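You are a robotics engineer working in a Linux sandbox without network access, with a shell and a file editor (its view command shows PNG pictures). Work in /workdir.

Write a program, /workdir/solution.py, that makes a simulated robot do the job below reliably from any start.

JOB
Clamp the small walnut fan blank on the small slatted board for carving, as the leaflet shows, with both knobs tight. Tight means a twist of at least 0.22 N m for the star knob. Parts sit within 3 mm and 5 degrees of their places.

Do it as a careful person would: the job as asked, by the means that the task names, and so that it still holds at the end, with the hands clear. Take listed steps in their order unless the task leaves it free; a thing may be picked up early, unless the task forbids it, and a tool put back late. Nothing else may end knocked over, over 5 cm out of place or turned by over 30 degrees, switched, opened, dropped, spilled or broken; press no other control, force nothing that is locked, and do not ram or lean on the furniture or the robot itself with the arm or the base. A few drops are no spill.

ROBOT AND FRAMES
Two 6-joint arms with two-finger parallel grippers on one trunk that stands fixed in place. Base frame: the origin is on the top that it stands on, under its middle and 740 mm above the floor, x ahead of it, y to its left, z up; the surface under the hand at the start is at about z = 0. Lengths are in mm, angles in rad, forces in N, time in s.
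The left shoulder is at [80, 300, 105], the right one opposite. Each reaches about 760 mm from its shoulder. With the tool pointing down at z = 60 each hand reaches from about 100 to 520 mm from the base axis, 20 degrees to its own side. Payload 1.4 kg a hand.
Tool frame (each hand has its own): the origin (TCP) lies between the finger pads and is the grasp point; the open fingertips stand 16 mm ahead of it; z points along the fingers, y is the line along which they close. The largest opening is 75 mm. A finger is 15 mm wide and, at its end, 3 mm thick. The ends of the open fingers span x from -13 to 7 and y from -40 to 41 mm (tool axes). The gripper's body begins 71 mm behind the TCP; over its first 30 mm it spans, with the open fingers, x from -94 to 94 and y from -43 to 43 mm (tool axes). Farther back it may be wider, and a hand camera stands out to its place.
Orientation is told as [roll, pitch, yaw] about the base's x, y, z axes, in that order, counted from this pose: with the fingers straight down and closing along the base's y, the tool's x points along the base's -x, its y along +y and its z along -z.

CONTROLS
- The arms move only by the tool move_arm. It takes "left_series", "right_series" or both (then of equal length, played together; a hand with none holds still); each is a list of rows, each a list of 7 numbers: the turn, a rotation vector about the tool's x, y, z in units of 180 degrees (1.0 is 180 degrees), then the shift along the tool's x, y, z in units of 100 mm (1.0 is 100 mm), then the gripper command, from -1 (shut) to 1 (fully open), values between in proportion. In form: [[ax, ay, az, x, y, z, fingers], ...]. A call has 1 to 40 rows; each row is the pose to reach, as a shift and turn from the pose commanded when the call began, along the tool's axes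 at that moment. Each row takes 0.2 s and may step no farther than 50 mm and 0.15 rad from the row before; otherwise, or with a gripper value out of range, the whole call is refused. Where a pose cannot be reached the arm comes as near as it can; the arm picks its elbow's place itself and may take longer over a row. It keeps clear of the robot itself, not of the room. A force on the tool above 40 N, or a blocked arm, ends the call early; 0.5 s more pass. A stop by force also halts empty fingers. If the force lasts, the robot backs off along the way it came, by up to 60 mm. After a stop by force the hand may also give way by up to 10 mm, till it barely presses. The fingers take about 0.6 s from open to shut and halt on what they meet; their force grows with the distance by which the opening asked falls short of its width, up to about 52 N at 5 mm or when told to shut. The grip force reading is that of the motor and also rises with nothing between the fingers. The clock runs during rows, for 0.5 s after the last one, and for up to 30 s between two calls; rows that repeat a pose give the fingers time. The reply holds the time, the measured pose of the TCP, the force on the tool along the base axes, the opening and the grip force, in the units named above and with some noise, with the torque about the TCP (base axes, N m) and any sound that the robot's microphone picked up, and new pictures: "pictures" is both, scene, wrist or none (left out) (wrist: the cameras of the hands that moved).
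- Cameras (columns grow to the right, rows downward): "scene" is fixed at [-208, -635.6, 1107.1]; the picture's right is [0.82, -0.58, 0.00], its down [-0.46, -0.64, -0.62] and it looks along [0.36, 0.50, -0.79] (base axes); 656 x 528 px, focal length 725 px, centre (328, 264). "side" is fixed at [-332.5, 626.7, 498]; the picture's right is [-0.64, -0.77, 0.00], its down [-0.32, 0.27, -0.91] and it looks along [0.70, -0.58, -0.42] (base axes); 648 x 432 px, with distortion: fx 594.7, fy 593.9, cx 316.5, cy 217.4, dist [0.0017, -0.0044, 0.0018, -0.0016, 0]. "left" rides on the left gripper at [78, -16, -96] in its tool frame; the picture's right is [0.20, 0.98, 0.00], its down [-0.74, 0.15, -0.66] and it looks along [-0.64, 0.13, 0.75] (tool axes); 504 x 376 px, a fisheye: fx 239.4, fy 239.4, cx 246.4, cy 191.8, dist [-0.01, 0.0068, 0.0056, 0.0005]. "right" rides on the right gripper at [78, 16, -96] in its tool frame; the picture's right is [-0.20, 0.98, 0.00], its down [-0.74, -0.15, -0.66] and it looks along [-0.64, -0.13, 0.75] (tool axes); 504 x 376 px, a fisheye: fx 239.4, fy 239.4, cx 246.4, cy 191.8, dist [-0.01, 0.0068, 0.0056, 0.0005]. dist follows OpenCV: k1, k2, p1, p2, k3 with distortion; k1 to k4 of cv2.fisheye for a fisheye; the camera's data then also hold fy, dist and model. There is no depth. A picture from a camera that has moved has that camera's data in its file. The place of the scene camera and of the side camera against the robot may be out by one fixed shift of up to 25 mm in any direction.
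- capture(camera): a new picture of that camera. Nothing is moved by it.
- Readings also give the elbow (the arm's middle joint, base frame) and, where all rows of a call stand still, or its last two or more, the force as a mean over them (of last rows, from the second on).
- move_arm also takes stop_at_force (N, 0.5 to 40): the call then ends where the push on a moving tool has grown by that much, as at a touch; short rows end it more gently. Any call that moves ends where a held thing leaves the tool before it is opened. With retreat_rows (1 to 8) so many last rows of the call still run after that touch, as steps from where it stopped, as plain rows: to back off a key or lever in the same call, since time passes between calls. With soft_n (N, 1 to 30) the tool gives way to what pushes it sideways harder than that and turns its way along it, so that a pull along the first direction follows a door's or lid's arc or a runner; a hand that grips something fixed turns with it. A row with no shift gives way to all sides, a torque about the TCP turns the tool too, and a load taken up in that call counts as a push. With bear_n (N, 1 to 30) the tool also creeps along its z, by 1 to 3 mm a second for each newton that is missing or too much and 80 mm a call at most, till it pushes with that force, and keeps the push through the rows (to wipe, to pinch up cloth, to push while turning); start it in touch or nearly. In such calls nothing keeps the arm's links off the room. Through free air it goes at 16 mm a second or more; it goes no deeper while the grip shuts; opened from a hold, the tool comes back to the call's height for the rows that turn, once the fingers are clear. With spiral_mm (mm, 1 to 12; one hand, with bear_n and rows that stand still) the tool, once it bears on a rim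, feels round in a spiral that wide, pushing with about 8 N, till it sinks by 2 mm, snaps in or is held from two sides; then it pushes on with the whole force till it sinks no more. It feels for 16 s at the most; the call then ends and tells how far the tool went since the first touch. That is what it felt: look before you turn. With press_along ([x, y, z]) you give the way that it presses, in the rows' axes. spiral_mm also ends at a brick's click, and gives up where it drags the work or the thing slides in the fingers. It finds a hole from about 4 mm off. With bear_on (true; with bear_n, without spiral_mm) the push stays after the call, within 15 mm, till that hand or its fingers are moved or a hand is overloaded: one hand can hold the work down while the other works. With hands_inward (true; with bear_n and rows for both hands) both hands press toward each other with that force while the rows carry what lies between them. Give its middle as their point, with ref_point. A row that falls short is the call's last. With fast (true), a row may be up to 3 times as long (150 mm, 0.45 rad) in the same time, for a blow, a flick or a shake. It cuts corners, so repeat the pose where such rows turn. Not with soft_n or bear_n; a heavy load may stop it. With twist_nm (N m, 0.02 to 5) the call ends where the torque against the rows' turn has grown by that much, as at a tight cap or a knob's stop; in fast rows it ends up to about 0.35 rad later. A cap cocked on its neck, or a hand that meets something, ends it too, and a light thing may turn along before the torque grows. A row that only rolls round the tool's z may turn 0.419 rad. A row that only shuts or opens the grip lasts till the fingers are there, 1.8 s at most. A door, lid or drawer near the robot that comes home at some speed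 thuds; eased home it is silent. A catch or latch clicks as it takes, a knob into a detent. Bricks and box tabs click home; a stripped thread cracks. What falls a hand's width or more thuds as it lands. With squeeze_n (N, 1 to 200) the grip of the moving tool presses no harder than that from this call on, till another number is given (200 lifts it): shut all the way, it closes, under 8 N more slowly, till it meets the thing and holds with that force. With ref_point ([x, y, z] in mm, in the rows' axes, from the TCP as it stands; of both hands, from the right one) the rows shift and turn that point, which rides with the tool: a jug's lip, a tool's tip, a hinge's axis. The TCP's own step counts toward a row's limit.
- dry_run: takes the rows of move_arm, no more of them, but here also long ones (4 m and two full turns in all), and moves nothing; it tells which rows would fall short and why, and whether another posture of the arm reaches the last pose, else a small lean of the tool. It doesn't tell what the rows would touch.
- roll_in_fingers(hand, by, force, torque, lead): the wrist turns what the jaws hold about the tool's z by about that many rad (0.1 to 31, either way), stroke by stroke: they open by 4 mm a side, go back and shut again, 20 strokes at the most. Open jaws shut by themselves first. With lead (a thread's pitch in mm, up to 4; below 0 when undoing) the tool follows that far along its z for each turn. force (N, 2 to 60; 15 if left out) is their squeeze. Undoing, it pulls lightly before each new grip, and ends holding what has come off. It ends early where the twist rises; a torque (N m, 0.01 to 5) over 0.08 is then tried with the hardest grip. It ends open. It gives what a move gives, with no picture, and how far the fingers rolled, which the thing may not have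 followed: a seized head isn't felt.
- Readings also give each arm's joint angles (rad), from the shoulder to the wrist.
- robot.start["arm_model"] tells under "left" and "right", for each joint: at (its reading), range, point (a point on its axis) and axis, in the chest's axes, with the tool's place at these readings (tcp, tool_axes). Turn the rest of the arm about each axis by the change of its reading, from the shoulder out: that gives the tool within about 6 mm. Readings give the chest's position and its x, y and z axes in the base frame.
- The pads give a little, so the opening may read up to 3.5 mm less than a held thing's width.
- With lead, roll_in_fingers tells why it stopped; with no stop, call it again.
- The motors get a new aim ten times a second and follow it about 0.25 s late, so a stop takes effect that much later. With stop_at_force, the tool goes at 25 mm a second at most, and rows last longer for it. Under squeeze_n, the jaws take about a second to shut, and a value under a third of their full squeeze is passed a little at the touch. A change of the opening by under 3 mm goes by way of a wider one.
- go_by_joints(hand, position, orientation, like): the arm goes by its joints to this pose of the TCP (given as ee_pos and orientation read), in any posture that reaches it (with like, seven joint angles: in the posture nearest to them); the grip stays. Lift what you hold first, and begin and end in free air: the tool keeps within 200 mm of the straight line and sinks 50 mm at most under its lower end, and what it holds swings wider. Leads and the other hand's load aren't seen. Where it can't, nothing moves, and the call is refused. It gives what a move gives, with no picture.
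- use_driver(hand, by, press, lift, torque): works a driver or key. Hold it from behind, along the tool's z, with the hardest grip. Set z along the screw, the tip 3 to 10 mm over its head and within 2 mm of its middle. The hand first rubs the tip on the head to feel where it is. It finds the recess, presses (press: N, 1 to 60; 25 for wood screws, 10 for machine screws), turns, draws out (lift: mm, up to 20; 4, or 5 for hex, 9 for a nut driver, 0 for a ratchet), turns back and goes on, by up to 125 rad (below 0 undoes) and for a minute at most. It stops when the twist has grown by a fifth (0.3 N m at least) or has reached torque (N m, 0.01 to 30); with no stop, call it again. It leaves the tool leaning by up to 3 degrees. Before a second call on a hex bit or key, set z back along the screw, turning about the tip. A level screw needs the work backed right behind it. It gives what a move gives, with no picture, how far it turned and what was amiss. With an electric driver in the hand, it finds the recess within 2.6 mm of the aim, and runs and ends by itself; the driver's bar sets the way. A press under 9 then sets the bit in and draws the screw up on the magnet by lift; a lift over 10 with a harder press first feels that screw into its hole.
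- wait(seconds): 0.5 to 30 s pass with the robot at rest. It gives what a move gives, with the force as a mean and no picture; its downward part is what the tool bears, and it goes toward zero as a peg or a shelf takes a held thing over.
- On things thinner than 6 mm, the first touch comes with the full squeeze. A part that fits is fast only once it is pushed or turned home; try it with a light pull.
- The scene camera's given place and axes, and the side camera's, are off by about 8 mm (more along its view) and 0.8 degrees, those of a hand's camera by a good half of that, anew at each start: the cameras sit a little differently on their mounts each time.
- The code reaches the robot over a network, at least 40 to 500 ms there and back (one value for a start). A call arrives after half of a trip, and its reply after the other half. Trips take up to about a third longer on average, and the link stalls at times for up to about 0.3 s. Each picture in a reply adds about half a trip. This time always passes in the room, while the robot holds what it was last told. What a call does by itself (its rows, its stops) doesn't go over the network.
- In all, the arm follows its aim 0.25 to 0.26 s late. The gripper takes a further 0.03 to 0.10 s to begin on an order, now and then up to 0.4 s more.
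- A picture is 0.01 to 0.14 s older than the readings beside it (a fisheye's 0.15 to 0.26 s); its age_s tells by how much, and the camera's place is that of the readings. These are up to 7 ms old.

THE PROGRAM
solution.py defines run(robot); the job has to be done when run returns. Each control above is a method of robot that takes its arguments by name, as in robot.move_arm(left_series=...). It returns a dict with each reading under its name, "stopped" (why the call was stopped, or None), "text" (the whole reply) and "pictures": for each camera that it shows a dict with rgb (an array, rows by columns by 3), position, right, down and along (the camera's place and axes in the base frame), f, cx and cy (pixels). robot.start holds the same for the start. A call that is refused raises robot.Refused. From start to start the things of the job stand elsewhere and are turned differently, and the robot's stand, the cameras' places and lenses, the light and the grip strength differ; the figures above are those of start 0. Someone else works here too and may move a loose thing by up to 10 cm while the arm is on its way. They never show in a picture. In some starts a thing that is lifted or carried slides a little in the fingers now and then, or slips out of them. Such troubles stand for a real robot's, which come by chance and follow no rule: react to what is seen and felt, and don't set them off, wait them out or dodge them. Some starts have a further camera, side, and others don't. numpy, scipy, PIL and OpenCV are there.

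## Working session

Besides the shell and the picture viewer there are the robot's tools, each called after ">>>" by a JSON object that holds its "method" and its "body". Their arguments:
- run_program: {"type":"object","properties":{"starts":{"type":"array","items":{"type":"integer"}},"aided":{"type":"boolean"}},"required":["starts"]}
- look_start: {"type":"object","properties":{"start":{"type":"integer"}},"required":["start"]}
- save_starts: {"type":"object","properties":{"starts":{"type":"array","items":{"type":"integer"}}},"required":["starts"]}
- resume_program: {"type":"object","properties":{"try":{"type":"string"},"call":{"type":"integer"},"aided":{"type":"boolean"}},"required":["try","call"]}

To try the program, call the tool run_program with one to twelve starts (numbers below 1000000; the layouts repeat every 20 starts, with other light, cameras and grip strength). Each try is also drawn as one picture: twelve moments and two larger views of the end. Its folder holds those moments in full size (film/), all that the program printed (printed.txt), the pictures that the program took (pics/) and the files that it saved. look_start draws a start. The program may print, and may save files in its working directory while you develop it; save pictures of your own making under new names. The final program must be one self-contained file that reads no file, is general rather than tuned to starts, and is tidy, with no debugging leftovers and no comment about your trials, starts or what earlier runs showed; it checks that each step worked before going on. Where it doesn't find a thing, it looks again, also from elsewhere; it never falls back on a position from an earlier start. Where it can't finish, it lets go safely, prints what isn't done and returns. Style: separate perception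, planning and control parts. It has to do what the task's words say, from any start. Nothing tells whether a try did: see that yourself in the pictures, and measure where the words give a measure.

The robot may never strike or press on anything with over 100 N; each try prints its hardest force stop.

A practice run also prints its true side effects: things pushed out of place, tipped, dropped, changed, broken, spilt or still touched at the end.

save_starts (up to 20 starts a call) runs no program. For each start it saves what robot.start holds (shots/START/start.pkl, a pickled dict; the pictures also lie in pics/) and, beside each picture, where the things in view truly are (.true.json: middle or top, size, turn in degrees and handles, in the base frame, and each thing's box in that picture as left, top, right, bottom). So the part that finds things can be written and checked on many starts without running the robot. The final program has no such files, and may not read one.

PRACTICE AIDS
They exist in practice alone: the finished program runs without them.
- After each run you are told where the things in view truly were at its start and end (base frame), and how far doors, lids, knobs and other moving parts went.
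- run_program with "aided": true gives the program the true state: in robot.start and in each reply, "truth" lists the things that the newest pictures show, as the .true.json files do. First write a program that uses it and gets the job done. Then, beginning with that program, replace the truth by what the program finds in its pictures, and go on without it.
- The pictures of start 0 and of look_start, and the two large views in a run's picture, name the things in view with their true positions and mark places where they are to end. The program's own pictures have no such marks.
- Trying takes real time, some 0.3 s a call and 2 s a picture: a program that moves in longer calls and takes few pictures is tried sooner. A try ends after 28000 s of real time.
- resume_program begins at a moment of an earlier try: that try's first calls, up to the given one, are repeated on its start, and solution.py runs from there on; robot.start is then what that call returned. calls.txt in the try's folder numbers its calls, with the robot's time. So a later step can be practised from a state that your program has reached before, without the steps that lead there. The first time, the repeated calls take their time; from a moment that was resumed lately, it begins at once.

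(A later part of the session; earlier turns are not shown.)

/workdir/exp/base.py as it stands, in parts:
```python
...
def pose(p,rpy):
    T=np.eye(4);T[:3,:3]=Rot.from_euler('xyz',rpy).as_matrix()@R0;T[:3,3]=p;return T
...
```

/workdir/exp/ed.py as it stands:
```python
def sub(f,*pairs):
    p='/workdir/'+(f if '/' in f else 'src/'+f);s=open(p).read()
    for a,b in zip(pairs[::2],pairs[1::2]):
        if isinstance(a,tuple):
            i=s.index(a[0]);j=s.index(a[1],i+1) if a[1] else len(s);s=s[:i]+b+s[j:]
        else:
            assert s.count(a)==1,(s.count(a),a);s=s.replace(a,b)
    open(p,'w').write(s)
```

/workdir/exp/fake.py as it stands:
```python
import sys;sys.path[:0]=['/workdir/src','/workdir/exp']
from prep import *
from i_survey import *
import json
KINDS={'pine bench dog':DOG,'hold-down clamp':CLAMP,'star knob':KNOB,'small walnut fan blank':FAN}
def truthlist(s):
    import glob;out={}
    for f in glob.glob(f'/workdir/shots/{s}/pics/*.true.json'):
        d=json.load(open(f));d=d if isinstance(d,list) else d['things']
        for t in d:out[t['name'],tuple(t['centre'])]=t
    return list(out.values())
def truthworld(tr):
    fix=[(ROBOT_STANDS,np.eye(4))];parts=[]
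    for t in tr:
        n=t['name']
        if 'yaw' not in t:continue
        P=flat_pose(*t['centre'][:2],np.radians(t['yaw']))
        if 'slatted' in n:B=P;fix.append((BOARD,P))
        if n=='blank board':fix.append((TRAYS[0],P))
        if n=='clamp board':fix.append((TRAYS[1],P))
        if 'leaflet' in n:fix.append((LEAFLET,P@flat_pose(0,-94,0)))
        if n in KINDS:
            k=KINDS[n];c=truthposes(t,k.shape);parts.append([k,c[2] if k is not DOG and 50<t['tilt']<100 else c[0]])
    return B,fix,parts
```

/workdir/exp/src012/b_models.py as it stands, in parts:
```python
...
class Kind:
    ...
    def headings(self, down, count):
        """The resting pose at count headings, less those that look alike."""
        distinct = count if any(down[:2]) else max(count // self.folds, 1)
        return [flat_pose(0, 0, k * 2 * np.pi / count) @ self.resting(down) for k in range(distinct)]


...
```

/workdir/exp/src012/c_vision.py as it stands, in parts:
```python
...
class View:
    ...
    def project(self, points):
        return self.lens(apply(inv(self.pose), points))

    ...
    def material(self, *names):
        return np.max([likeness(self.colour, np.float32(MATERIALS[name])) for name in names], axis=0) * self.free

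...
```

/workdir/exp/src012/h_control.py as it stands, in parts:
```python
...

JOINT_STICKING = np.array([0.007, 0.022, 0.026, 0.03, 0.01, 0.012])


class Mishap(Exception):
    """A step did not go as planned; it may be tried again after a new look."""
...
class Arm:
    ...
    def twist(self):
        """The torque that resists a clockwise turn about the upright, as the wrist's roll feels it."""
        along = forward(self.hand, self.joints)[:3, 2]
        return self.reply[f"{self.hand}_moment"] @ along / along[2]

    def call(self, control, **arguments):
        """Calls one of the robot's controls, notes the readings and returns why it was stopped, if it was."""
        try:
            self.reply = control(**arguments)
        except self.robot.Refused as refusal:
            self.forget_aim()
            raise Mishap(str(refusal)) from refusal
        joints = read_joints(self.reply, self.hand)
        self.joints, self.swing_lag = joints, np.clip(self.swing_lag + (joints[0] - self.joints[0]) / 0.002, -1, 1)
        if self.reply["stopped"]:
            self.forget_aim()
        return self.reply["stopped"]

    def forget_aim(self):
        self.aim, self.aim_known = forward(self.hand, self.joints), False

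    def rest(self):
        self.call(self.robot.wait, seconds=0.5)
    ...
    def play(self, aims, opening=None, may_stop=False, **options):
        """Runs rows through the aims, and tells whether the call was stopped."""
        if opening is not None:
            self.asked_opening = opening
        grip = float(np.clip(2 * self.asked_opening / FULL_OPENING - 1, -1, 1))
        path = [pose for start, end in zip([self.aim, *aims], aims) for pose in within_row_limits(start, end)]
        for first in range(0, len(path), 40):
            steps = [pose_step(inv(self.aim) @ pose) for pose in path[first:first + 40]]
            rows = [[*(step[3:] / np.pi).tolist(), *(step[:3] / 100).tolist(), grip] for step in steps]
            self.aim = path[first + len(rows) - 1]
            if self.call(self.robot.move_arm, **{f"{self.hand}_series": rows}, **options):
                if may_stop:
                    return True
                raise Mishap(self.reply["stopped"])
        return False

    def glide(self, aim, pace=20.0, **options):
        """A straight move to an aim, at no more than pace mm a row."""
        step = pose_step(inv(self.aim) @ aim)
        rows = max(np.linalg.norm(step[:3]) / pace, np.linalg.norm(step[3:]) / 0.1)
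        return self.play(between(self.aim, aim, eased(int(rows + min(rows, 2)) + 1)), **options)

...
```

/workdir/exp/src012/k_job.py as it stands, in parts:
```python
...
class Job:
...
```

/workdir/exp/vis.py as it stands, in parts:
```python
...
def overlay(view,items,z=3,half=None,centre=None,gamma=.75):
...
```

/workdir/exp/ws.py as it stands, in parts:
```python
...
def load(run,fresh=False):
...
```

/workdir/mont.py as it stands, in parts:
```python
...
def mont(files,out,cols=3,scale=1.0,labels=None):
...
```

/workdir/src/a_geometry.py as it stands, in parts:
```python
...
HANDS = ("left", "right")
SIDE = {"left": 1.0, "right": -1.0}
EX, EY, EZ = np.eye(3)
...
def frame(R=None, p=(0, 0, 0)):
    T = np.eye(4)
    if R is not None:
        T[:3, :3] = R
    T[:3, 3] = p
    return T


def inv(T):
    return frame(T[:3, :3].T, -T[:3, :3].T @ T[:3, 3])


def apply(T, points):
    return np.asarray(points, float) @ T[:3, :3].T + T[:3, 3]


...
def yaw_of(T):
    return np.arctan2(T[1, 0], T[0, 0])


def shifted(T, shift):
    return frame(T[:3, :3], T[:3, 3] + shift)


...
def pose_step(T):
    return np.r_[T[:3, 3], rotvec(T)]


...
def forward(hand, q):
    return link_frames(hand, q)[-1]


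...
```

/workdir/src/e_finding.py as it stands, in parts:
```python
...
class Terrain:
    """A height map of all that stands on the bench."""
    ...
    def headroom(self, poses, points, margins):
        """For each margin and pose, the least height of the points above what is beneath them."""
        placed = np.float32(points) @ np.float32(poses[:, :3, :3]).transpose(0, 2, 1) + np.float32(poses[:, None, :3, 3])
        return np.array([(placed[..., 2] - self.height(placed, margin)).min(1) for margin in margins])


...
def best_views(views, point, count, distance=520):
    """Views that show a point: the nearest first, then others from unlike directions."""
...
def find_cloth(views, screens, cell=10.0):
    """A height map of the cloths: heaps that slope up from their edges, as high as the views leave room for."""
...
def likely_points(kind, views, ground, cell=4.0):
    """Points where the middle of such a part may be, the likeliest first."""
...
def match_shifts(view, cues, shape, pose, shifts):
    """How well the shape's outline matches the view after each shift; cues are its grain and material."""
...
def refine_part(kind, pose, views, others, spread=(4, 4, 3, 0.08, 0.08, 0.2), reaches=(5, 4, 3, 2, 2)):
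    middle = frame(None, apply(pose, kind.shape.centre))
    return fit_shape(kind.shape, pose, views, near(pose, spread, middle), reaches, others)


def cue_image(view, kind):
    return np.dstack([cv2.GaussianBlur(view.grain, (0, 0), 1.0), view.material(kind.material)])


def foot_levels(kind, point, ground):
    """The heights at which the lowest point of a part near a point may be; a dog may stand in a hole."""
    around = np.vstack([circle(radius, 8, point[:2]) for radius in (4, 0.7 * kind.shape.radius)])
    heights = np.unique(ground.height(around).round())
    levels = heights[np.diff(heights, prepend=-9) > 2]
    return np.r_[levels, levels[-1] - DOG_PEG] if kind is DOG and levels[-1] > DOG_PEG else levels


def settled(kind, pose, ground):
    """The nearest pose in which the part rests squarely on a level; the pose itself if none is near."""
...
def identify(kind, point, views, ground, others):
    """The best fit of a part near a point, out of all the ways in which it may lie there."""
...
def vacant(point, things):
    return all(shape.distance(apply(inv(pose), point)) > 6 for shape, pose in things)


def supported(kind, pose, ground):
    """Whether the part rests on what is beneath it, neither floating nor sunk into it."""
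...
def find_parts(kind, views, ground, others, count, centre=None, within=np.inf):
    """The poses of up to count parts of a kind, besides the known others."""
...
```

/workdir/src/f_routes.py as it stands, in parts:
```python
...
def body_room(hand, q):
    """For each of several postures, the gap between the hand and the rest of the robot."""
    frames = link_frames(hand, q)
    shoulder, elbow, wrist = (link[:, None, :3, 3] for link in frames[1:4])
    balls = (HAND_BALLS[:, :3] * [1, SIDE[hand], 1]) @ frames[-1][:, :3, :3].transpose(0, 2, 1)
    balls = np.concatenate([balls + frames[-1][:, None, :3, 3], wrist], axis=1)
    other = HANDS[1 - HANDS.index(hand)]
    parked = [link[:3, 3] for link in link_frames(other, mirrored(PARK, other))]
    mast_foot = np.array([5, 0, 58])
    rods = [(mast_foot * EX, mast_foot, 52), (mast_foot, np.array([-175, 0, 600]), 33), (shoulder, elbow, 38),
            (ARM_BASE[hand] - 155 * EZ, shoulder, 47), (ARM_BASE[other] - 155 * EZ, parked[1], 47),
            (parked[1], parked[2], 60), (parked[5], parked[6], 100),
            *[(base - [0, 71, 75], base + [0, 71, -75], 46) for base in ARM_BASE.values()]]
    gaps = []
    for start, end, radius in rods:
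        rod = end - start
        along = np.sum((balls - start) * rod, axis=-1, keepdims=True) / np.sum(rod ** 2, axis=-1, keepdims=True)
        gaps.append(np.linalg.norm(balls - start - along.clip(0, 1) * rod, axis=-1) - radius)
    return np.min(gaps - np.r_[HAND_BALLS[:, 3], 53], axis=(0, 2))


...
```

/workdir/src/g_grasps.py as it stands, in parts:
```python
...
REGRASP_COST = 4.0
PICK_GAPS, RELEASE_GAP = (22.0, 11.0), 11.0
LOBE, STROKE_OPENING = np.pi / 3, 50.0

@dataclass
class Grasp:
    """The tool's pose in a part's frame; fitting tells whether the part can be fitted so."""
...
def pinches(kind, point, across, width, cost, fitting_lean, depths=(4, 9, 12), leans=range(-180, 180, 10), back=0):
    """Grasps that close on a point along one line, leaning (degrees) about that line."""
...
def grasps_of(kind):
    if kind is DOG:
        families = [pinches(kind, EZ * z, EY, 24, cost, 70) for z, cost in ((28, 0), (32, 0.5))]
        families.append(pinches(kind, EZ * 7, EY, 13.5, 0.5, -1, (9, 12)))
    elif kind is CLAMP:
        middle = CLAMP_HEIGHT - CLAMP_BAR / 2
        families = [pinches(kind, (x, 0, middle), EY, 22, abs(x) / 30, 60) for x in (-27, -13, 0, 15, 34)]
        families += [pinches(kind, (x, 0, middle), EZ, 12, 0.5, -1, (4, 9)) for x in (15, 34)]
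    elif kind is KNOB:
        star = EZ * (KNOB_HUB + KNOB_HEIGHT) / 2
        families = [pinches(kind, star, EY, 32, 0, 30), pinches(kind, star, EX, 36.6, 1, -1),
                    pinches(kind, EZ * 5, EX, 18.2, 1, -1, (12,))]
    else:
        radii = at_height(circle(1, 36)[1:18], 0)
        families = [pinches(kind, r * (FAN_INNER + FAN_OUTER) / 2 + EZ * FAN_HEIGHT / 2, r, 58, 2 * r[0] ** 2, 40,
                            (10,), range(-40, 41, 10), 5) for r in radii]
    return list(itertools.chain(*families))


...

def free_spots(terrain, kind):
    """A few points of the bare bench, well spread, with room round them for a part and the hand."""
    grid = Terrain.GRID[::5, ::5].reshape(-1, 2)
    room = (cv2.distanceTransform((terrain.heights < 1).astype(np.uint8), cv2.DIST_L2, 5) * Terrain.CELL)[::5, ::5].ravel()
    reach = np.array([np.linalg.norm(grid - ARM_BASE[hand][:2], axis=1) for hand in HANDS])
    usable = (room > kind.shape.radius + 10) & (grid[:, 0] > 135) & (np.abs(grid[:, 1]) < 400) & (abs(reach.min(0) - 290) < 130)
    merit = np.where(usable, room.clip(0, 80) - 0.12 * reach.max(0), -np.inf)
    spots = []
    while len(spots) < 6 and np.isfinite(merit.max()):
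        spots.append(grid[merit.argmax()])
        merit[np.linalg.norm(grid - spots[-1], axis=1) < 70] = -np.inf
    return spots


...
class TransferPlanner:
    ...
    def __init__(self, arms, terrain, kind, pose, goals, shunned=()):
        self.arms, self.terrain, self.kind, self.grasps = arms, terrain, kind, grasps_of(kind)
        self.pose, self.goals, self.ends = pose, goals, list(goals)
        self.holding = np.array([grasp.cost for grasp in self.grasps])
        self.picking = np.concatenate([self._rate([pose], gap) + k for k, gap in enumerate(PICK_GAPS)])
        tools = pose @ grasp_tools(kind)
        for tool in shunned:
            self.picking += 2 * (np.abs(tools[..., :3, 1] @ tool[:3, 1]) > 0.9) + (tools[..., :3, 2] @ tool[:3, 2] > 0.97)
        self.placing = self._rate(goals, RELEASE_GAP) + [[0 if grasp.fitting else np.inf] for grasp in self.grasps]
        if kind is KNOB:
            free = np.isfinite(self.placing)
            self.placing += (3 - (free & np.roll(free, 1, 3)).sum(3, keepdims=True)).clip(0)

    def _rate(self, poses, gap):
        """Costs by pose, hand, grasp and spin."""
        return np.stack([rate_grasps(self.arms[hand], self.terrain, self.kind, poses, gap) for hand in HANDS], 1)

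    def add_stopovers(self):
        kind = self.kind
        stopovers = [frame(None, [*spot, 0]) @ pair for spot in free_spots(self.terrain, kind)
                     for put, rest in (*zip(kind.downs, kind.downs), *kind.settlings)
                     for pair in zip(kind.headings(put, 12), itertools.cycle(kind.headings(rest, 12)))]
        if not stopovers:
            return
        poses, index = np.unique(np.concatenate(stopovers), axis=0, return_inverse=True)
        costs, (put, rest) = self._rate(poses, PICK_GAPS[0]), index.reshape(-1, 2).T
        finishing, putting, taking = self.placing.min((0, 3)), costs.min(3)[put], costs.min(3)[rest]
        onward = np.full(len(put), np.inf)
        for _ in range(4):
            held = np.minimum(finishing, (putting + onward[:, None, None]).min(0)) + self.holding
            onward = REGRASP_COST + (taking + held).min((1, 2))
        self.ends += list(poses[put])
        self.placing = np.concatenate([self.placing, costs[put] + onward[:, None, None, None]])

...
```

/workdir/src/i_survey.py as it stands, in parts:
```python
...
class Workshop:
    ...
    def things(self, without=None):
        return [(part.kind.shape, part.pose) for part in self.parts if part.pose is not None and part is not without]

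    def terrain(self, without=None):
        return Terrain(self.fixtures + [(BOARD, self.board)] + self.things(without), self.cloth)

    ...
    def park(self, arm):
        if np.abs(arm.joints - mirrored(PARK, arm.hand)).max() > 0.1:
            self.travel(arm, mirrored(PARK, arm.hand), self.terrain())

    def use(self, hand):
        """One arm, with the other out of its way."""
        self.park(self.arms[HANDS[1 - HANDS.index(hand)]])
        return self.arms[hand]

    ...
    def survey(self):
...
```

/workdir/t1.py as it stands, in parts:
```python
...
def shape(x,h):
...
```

View /workdir/v/m.png

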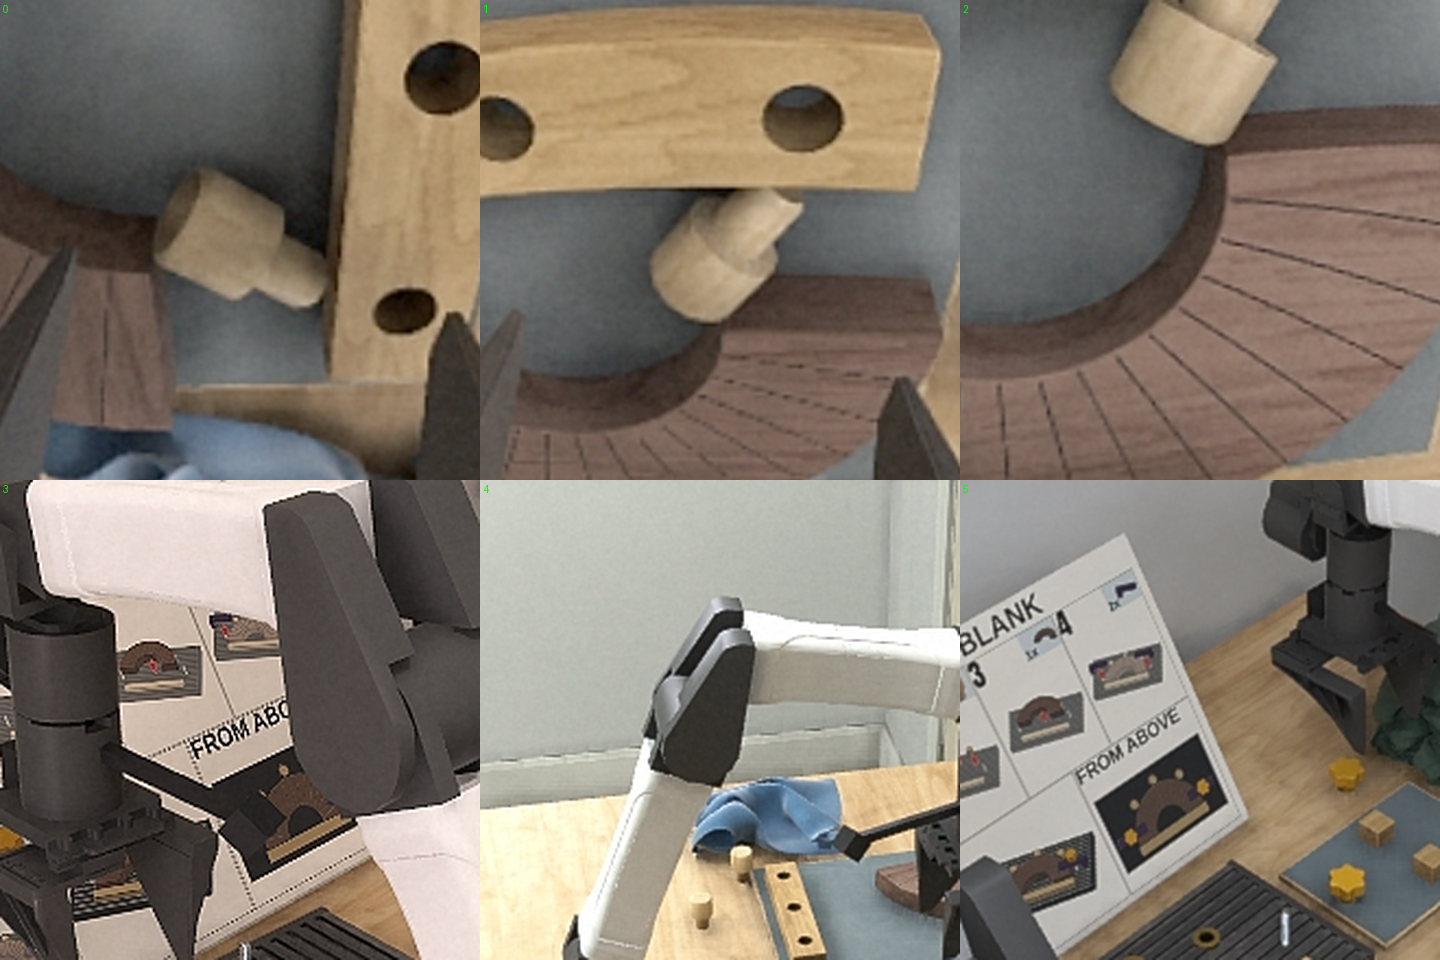

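```bash
cd /workdir && export OMP_NUM_THREADS=1 OPENBLAS_NUM_THREADS=1; PYTHONPATH=exp python3 - <<'EOF'
from ed import sub
sub('g_grasps.py','PICK_GAPS, RELEASE_GAP = (22.0, 11.0), 11.0','PICK_GAPS, RELEASE_GAP = (22.0, 11.0, 9.0), 11.0',
"12, 0.5, -1, (4, 9)) for x in (15, 34)]","12, 0.5, -1, (4, 9, 16)) for x in (-8, 13, 34)]\n        families.append(pinches(kind, (-28, 0, CLAMP_HEIGHT / 2), EZ, 34, 1, -1, (9, 16)))",
('def free_spots','@dataclass\nclass Transfer'),'''def free_spots(terrain, kind, level, count):
    """A few points of one level, well spread, with room round them for a part and the hand."""
    grid = Terrain.GRID[::5, ::5].reshape(-1, 2)
    room = Terrain.CELL * ndimage.distance_transform_edt(abs(terrain.heights - level) < 1.5)[::5, ::5].ravel()
    reach = np.array([np.linalg.norm(grid - ARM_BASE[hand][:2], axis=1) for hand in HANDS])
    usable = ((room > min(kind.shape.radius + 10, 55)) & (grid[:, 0] > 135) & (np.abs(grid[:, 1]) < 550)
              & (abs(reach.min(0) - 290) < 130))
    merit = np.where(usable, room.clip(0, 70) - 0.12 * reach.max(0) + 0.2 * grid[:, 0].clip(0, 200), -np.inf)
    spots = []
    while len(spots) < count and np.isfinite(merit.max()):
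        spots.append(np.r_[grid[merit.argmax()], level])
        merit[np.linalg.norm(grid - spots[-1][:2], axis=1) < 70] = -np.inf
    return spots


def stopovers_for(terrain, kind):
    """Pairs of poses: one in which the part may be set down, and the one in which it then rests."""
    spots = free_spots(terrain, kind, 0, 6) + free_spots(terrain, kind, TRAY_TOP, 2)
    pairs = np.array([frame(None, spot) @ pair for spot in spots
                      for put, rest in (*zip(kind.downs, kind.downs), *kind.settlings)
                      for pair in zip(kind.headings(put, 12), itertools.cycle(kind.headings(rest, 12)))])
    pairs = pairs.reshape(-1, 2, 4, 4)
    return pairs[terrain.headroom(pairs[:, 0], kind.shape.edges[:, :3], (10,))[0] > -1.5]


''',
('        self.picking = np.concatenate','        tools = pose @'),'''        # As a last resort, the tapered fingers are slipped into gaps that are barely wide enough.
        shaved = Terrain(heights=ndimage.grey_erosion(terrain.heights, 3))
        self.picking = np.concatenate([self._rate(ground, [pose], gap) + cost for ground, gap, cost
                                       in zip((terrain, terrain, shaved), PICK_GAPS, (0, 1, 9))])
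''',
"self._rate(goals, RELEASE_GAP) + [[0 if grasp.fitting else np.inf] for grasp in self.grasps]","self._rate(terrain, goals, RELEASE_GAP)\n        self.placing[:, :, [not grasp.fitting for grasp in self.grasps]] = np.inf",
"def _rate(self, poses, gap)","def _rate(self, terrain, poses, gap)","self.arms[hand], self.terrain, self.kind","self.arms[hand], terrain, self.kind",
('        kind = self.kind\n        stopovers','            return\n'),'''        stopovers = stopovers_for(self.terrain, self.kind)
        if not len(stopovers):
''',"self._rate(poses, PICK_GAPS[0])","self._rate(self.terrain, poses, PICK_GAPS[0])")
EOF
cat > t19.py <<'EOF'
"ranks of true parts among likely points, and identify results"
import sys;sys.path.insert(0,'exp')
from ws import *
for r in sys.argv[1:]:
    w,V,S,tr=load(r);w.cloth=find_cloth(S,w.fixtures[:2]);out=[];t0=time.time();rec=[]
    for kind in (FAN,CLAMP,KNOB,DOG):
        T=[t for k,t in tr if k is kind];g=w.terrain()
        if kind is DOG:
            pts=[p for p in likely_points(kind,S,g) if vacant(p,w.things())]
            for n,p in enumerate(pts[:14]):
                f=identify(kind,p,S,g,w.things())
                if f:
                    e=min(np.linalg.norm(apply(f.pose,kind.shape.centre)-t['centre']) for t in T);rec.append((p,f,e))
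            out.append('ranks'+str([next((n for n,p in enumerate(pts) if np.linalg.norm((p-t['centre'])[:2])<18),None) for t in T]))
            out.append('true'+str([round(f.quality*100) for _,f,e in rec if e<6])+' false'+str(sorted([round(f.quality*100) for _,f,e in rec if e>25])[-3:]))
            pickle.dump((rec,[(k.name,p.pose) for p in w.parts for k in [p.kind]]),open(f'v/dog_{r}.pkl','wb'));break
        P=find_parts(kind,S,g,w.things(),len(T))
        for part,p in zip([p for p in w.parts if p.kind is kind],P):part.pose=p
        out.append(kind.name.split()[-1][:2]+str([round(min([np.linalg.norm(apply(p,kind.shape.centre)-t['centre']) for p in P]+[99])) for t in T]))
    print(r,*out,'%.0fs'%(time.time()-t0),flush=True)
EOF
(python3 t19.py 004_start{0,5,8,12,13,18} > v/a.txt 2>&1 & python3 t19.py 007_start{17,9} 012_start{0,5,9,18} > v/b.txt 2>&1; wait); cat v/a.txt v/b.txt
```

```text
004_start0 bl[2] cl[1, 1] kn[1, 2] ranks[0, 2, 1] true[70, 63, 73] false[41, 44, 45] 15s
004_start5 bl[1] cl[3, 2] kn[1, 3] ranks[1, 0, 4] true[60, 57, 28] false[42, 42, 44] 16s
004_start8 bl[1] cl[1, 1] kn[1, 2] ranks[0, 1, 2] true[83, 59, 67] false[44, 45, 50] 17s
004_start12 bl[3] cl[1, 99] kn[0, 1] ranks[2, 0, 1] true[75, 67, 64] false[46, 48, 50] 13s
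004_start13 bl[1] cl[1, 1] kn[2, 1] ranks[1, 0, 3] true[71, 65, 43] false[45, 46, 50] 15s
004_start18 bl[2] cl[1, 2] kn[1, 3] ranks[0, 3, 1] true[75, 62, 70] false[43, 46, 47] 13s
007_start17 bl[1] cl[93, 0] kn[1, 0] ranks[0, 2, 1] true[62, 75, 67] false[44, 44, 46] 11s
007_start9 bl[1] cl[99, 1] kn[0, 1] ranks[4, 16, 0] true[62, 58, 44] false[44, 47, 48] 13s
012_start0 bl[2] cl[99, 1] kn[2, 1] ranks[0, 2, 1] true[69, 67, 75] false[47, 49, 52] 11s
012_start5 bl[1] cl[1, 2] kn[1, 2] ranks[1, 0, 2] true[70, 72] false[43, 44, 46] 11s
012_start9 bl[1] cl[2, 2] kn[1, 2] ranks[None, 6, 0] true[75, 50] false[42, 46, 49] 12s
012_start18 bl[2] cl[2, 1] kn[1, 5] ranks[0, 1, 2] true[76, 68, 57, 68, 68] false[42, 43, 47] 12s
```

```bash
cd /workdir && export OMP_NUM_THREADS=1 OPENBLAS_NUM_THREADS=1; cat > t20.py <<'EOF'
import sys;sys.path.insert(0,'exp')
from ws import *
ims=[];lab=[]
for spec in sys.argv[1:]:
    r,kn,n=spec.split(',');kind=dict(c=CLAMP,d=DOG,k=KNOB)[kn]
    w,V,S,tr=load(r);w.cloth=find_cloth(S,w.fixtures[:2]);t=[t for k,t in tr if k is kind][int(n)];g=w.terrain()
    pts=likely_points(kind,S,g);p=min(pts,key=lambda p:np.linalg.norm((p-t['centre'])[:2]))
    if np.linalg.norm((p-t['centre'])[:2])>40:p=np.array(t['centre'])+[3,3,0]
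    f=identify(kind,p,S,g,[]);print(r,t['centre'],t['yaw'],t['tilt'],'pt',p-t['centre'],'fit',apply(f.pose,kind.shape.centre)-t['centre'],'q%.2f'%f.quality,round(np.degrees(yaw_of(f.pose))),round(np.degrees(np.arccos(f.pose[2,2]))),supported(kind,f.pose,g))
    B=best_views(S,p,4)
    for v in B:ims.append(overlay(v,[(kind.shape,f.pose)],3,42));lab.append('%s %d d%d'%(r,v.i,np.linalg.norm(v.eye-p)))
    v=B[0];c=np.clip(v.project(p),42,[462,334]).astype(int);m=np.dstack([v.material(kind.material),np.linalg.norm(v.grain,axis=2),np.linalg.norm(v.grain,axis=2)])[c[1]-42:c[1]+42,c[0]-42:c[0]+42]
    ims.append(cv2.resize((m.clip(0,1)*255).astype(np.uint8),None,fx=3,fy=3));lab.append('')
mont(ims,'v/m.png',5,1,lab)
EOF
python3 t20.py 004_start12,c,1 007_start17,c,0 007_start9,c,0 012_start0,c,0
```

```text
004_start12 [179.0, -66.0, 8.0] 131.0 18 pt [ 1. -2.  8.] fit [-1.09  0.16 -1.82] q0.80 131 18 True
007_start17 [206.0, -323.0, 8.0] 36.0 18 pt [-6. -5.  8.] fit [-0.77 -0.46 -0.85] q0.85 36 18 True
007_start9 [465.0, -392.0, 8.0] 162.0 18 pt [11. -4. 22.] fit [ 0.2  -0.97  0.75] q0.73 161 18 True
012_start0 [400.0, -305.0, 20.0] 156.0 90 pt [ 28. -15.  -4.] fit [ 9.51 -4.56 -0.28] q0.46 156 90 True
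```

View /workdir/v/m.png

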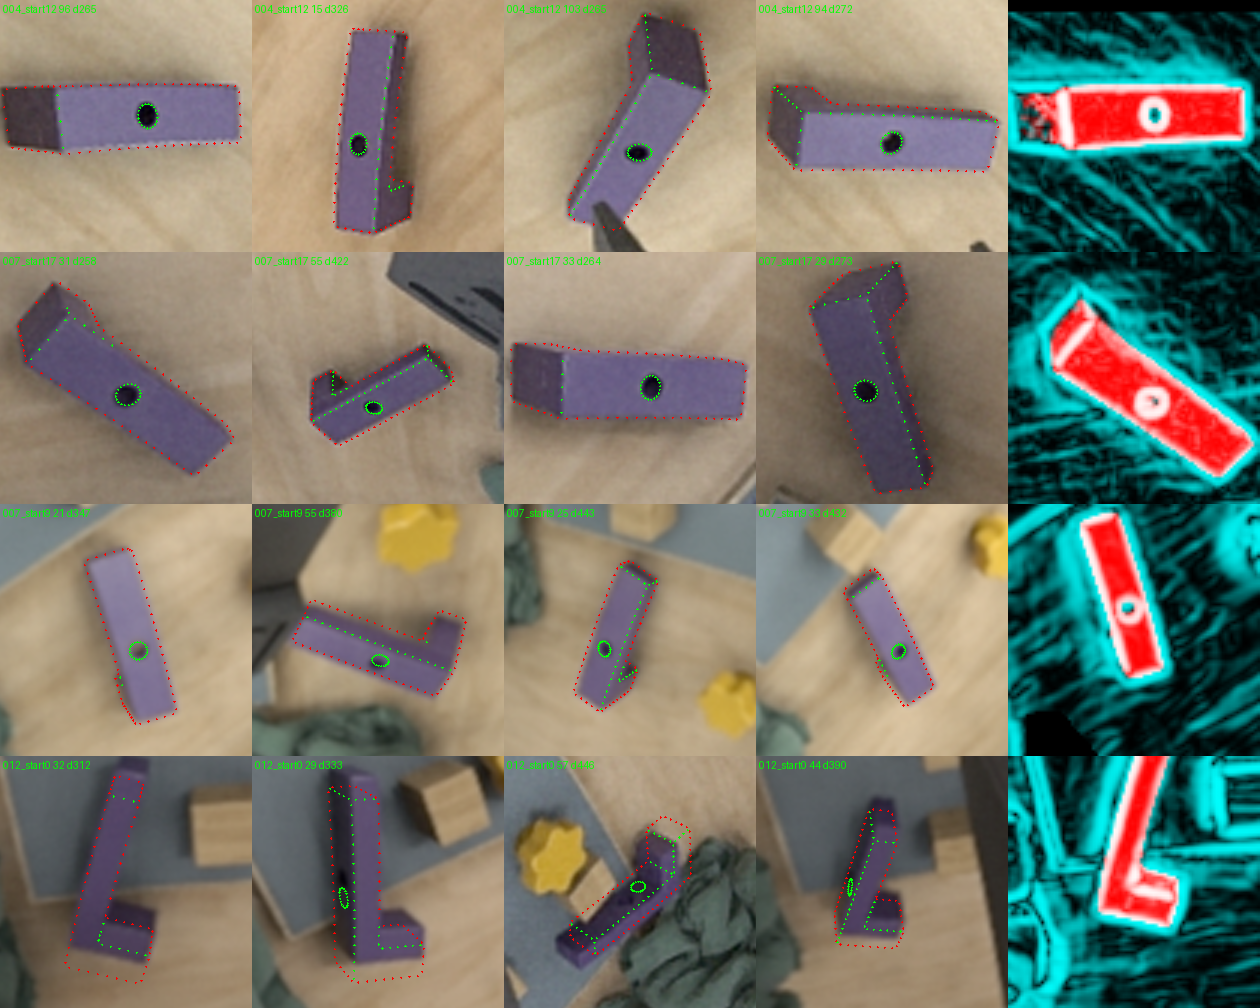

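```bash
cd /workdir && export OMP_NUM_THREADS=1 OPENBLAS_NUM_THREADS=1; python3 t20.py 004_start5,d,2 004_start13,d,2 007_start9,d,0 012_start5,d,0 012_start9,d,0
```

```text
004_start5 [214.0, 48.0, 19.0] -34.0 0 pt [ 2.  0. 11.] fit [ 0.23 -1.45 -2.47] q0.28 -165 87 True
004_start13 [209.0, 126.0, 19.0] 42.0 0 pt [-5.  6. 25.] fit [ 0.24 -1.48 -0.51] q0.43 3 3 True
007_start9 [233.0, 251.0, 19.0] 148.0 0 pt [ 7.  1. -3.] fit [-0.34  1.17 -0.54] q0.58 1 0 True
012_start5 [171.0, 218.0, 12.0] 138.0 90 pt [ 5. 10.  4.] fit [ 7.08 -6.21 -1.28] q0.47 162 90 True
012_start9 [233.0, 251.0, 19.0] 148.0 0 pt [ -1. -19.  11.] fit [  5.49 -13.62  -6.22] q0.38 -137 90 True
```

View /workdir/v/m.png

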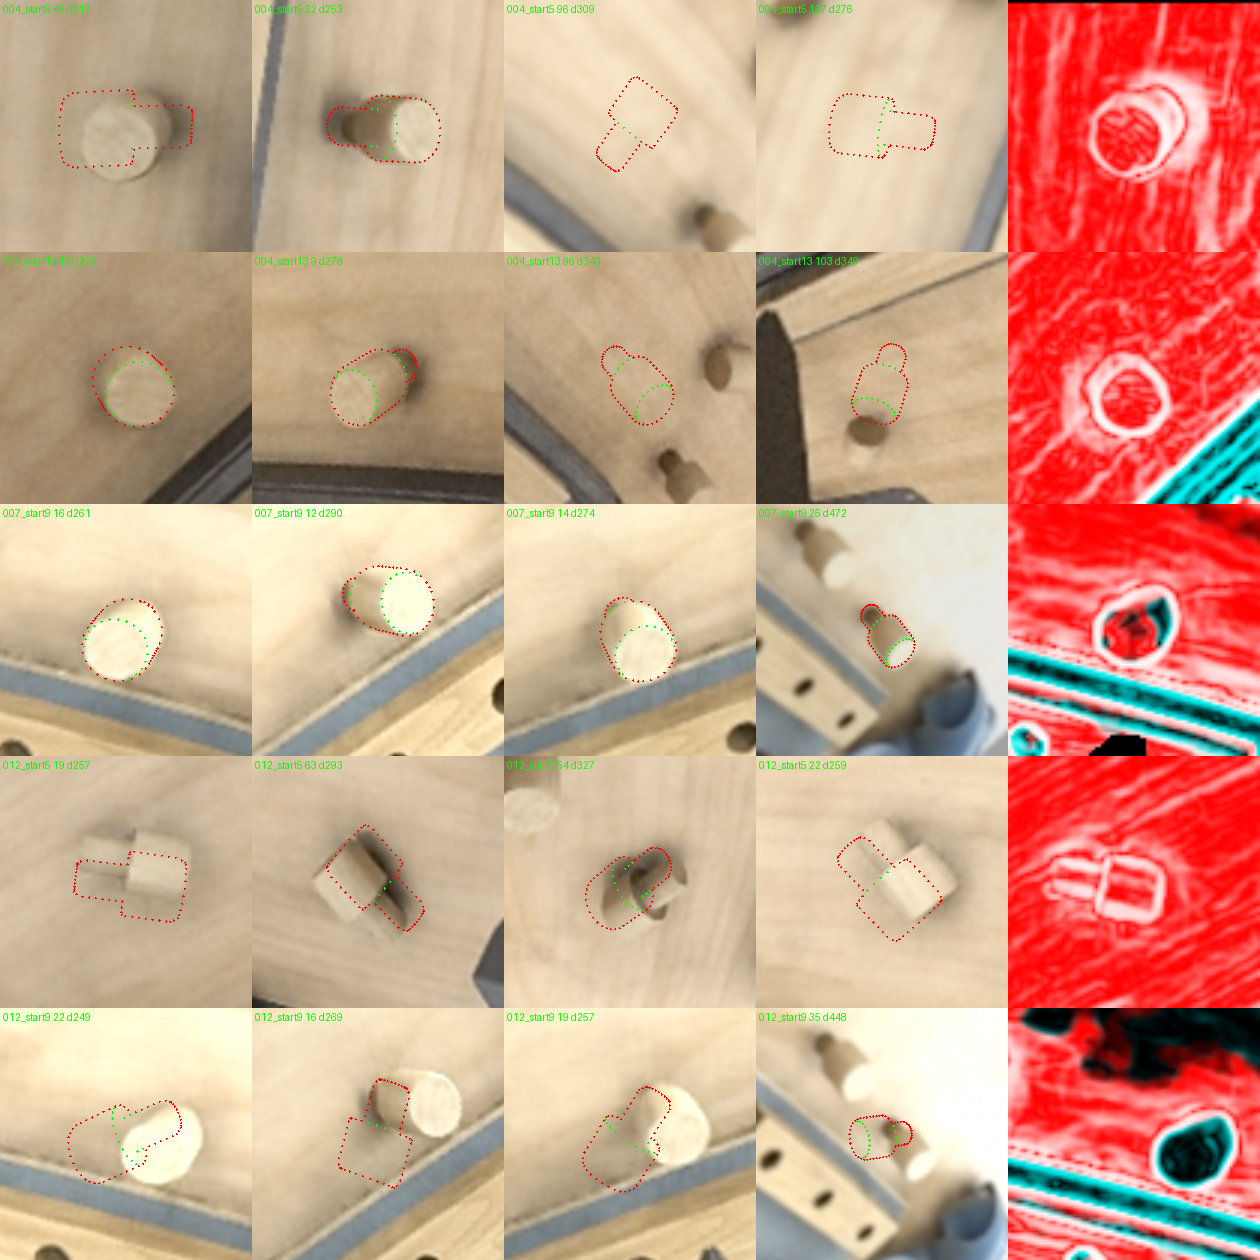

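```bash
cd /workdir && export OMP_NUM_THREADS=1 OPENBLAS_NUM_THREADS=1; cat > t21.py <<'EOF'
import sys;sys.path.insert(0,'exp')
from ws import *
w,V,S,tr=load('012_start5');kind=DOG;point=np.array([176,228,16.]);ground=w.terrain()
views=best_views(S,point,4);span = np.arange(-15, 15.1, 2.5)
shifts = np.array(list(itertools.product(span, span, foot_levels(kind, point, ground))))
cues = [cue_image(view, kind) for view in views[:3]];R=[]
for pose in frame(None, [*point[:2], 0]) @ kind.headings((1,0,0), 24):
    sc=np.array([match_shifts(view, cue, kind.shape, pose, shifts) for view, cue in zip(views, cues)]);k=sc.sum(0).argmax();R.append((sc[:,k].sum(),sc[:,k],shifted(pose,shifts[k])))
for s,sc,p in sorted(R,key=lambda x:-x[0])[:7]:
    f=refine_part(kind,p,views,[]);print(sc,apply(p,kind.shape.centre),p[:3,2],'->',apply(f.pose,kind.shape.centre),f.pose[:3,2],round(f.quality,2),[round(refine_part(kind,p,views,[],reaches=r).quality,2) for r in ((3,2,2),(2,2,2))])
EOF
python3 t21.py
```

```text
[0.35 0.57 0.52] [178.5 213.   12. ] [0.71 0.71 0.  ] -> [178.08 211.79  10.72] [ 0.64  0.77 -0.  ] 0.47 [np.float64(0.48), np.float64(0.45)]
[0.38 0.53 0.53] [178.5 213.   12. ] [0.5  0.87 0.  ] -> [177.16 213.09   9.72] [ 0.54  0.84 -0.07] 0.42 [np.float64(0.44), np.float64(0.43)]
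[0.32 0.52 0.59] [181. 213.  12.] [-0.26 -0.97  0.  ] -> [179.99 213.09  12.76] [-0.21 -0.98  0.07] 0.34 [np.float64(0.34), np.float64(0.34)]
[0.41 0.57 0.44] [176. 213.  12.] [0.87 0.5  0.  ] -> [174.17 213.7    9.91] [0.87 0.5  0.03] 0.48 [np.float64(0.47), np.float64(0.45)]
[0.29 0.53 0.54] [176.  215.5  12. ] [-0.71 -0.71  0.  ] -> [175.11 214.85   9.85] [-0.59 -0.8   0.15] 0.48 [np.float64(0.42), np.float64(0.42)]
[0.41 0.47 0.46] [176.  215.5  12. ] [-0.5  -0.87  0.  ] -> [175.62 215.02  10.87] [-0.55 -0.83  0.03] 0.4 [np.float64(0.41), np.float64(0.42)]
[0.46 0.43 0.42] [173.5 218.   12. ] [-0.87 -0.5   0.  ] -> [172.51 217.78   9.67] [-0.87 -0.48 -0.08] 0.48 [np.float64(0.48), np.float64(0.47)]
```

```bash
cd /workdir && export OMP_NUM_THREADS=1 OPENBLAS_NUM_THREADS=1; cat >> t21.py <<'EOF'
W=[v for v in V if 178<v.i<=190];f=identify(kind,np.array([171,219,16.]),W,ground,[]);print(f.quality,f.pose[:3,2],apply(f.pose,kind.shape.centre));p=settled(kind,f.pose,ground)
print([match_shifts(view, cue, kind.shape, p, np.zeros((1,3))) for view, cue in zip(views, cues)],refine_part(kind,p,views,[]).quality)
mont([overlay(v,[(kind.shape,p)],5,30) for v in views+W],'v/m.png',4,1)
EOF
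python3 t21.py | tail -2
```

```text
0.5528229585027884 [0.64 0.76 0.08] [170.93 218.94  10.48]
[array([0.47]), array([0.45]), array([0.36])] 0.6927311887604841
```

View /workdir/v/m.png

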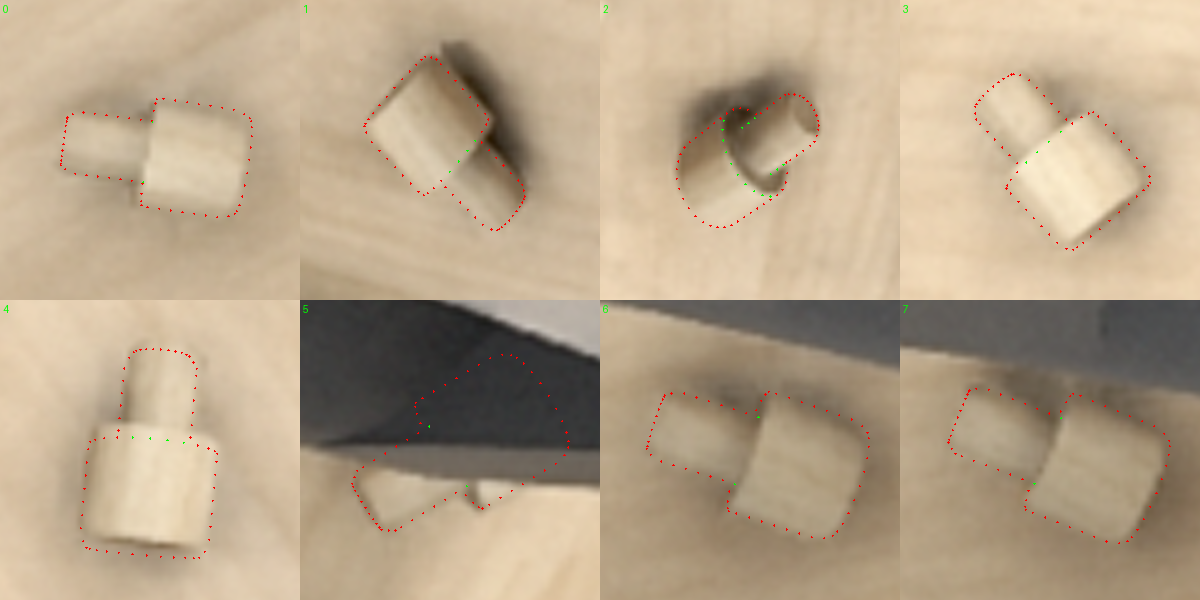

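```bash
cd /workdir && export OMP_NUM_THREADS=1 OPENBLAS_NUM_THREADS=1; PYTHONPATH=exp python3 - <<'EOF'
from ed import sub
sub('h_control.py',('        """The torque that resists','    def call'),'''        """The torque that resists a clockwise turn about the upright."""
        return self.reply[f"{self.hand}_moment"][2]

''',
('        if self.reply["stopped"]:\n            self.forget_aim()','    def forget_aim'),'''        if self.reply["stopped"]:
            self.forget_aim()
        elif any(key.startswith(f"{self.hand} hand out of reach") for key in self.reply):
            self.forget_aim()
            raise Mishap(f"the {self.hand} arm fell short")
        return self.reply["stopped"]

''',
('        for first in range(0, len(path), 40):','    def glide'),'''        while path:
            steps = [pose_step(inv(self.aim) @ pose) for pose in path[:40]]
            steps = itertools.takewhile(lambda step: np.linalg.norm(step[3:]) < MOST_TURN_A_CALL, steps)
            rows = [[*(step[3:] / np.pi).tolist(), *(step[:3] / 100).tolist(), grip] for step in steps]
            self.aim, path = path[len(rows) - 1], path[len(rows):]
            if self.call(self.robot.move_arm, **{f"{self.hand}_series": rows}, **options):
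                if may_stop:
                    return True
                raise Mishap(self.reply["stopped"])
        if np.linalg.norm((forward(self.hand, self.joints) - self.aim)[:3, 3]) > 45:
            self.forget_aim()
            raise Mishap(f"the {self.hand} hand is not where it was sent")
        return False

''',
'0.01, 0.012])\n','0.01, 0.012])\nMOST_TURN_A_CALL = 2.9\n')
sub('i_survey.py','''        self.park(self.arms[HANDS[1 - HANDS.index(hand)]])
        return self.arms[hand]''','''        idle = self.arms[OTHER_HAND[hand]]
        self.park(idle)
        idle.aim_known = False
        return self.arms[hand]''')
sub('f_routes.py',"other = HANDS[1 - HANDS.index(hand)]","other = OTHER_HAND[hand]")
sub('a_geometry.py','SIDE = {','OTHER_HAND = {"left": "right", "right": "left"}\nSIDE = {')
EOF
cat > exp/e4.py <<'EOF'
"survey only"
import harness
from harness import *
Job.work=lambda s:s.shop.survey()
i_survey.find_parts=lambda *a:[]
run=harness.run
EOF
echo "import sys;sys.path.insert(0,'/workdir/exp')
from e4 import run" > solution.py; free -m | head -2; df -h /workdir | tail -1
```

```text
               total        used        free      shared  buff/cache   available
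Mem:            3984         338        3060          13         812        3646
/dev/vda        252G  3.0G   79G   4% /
```

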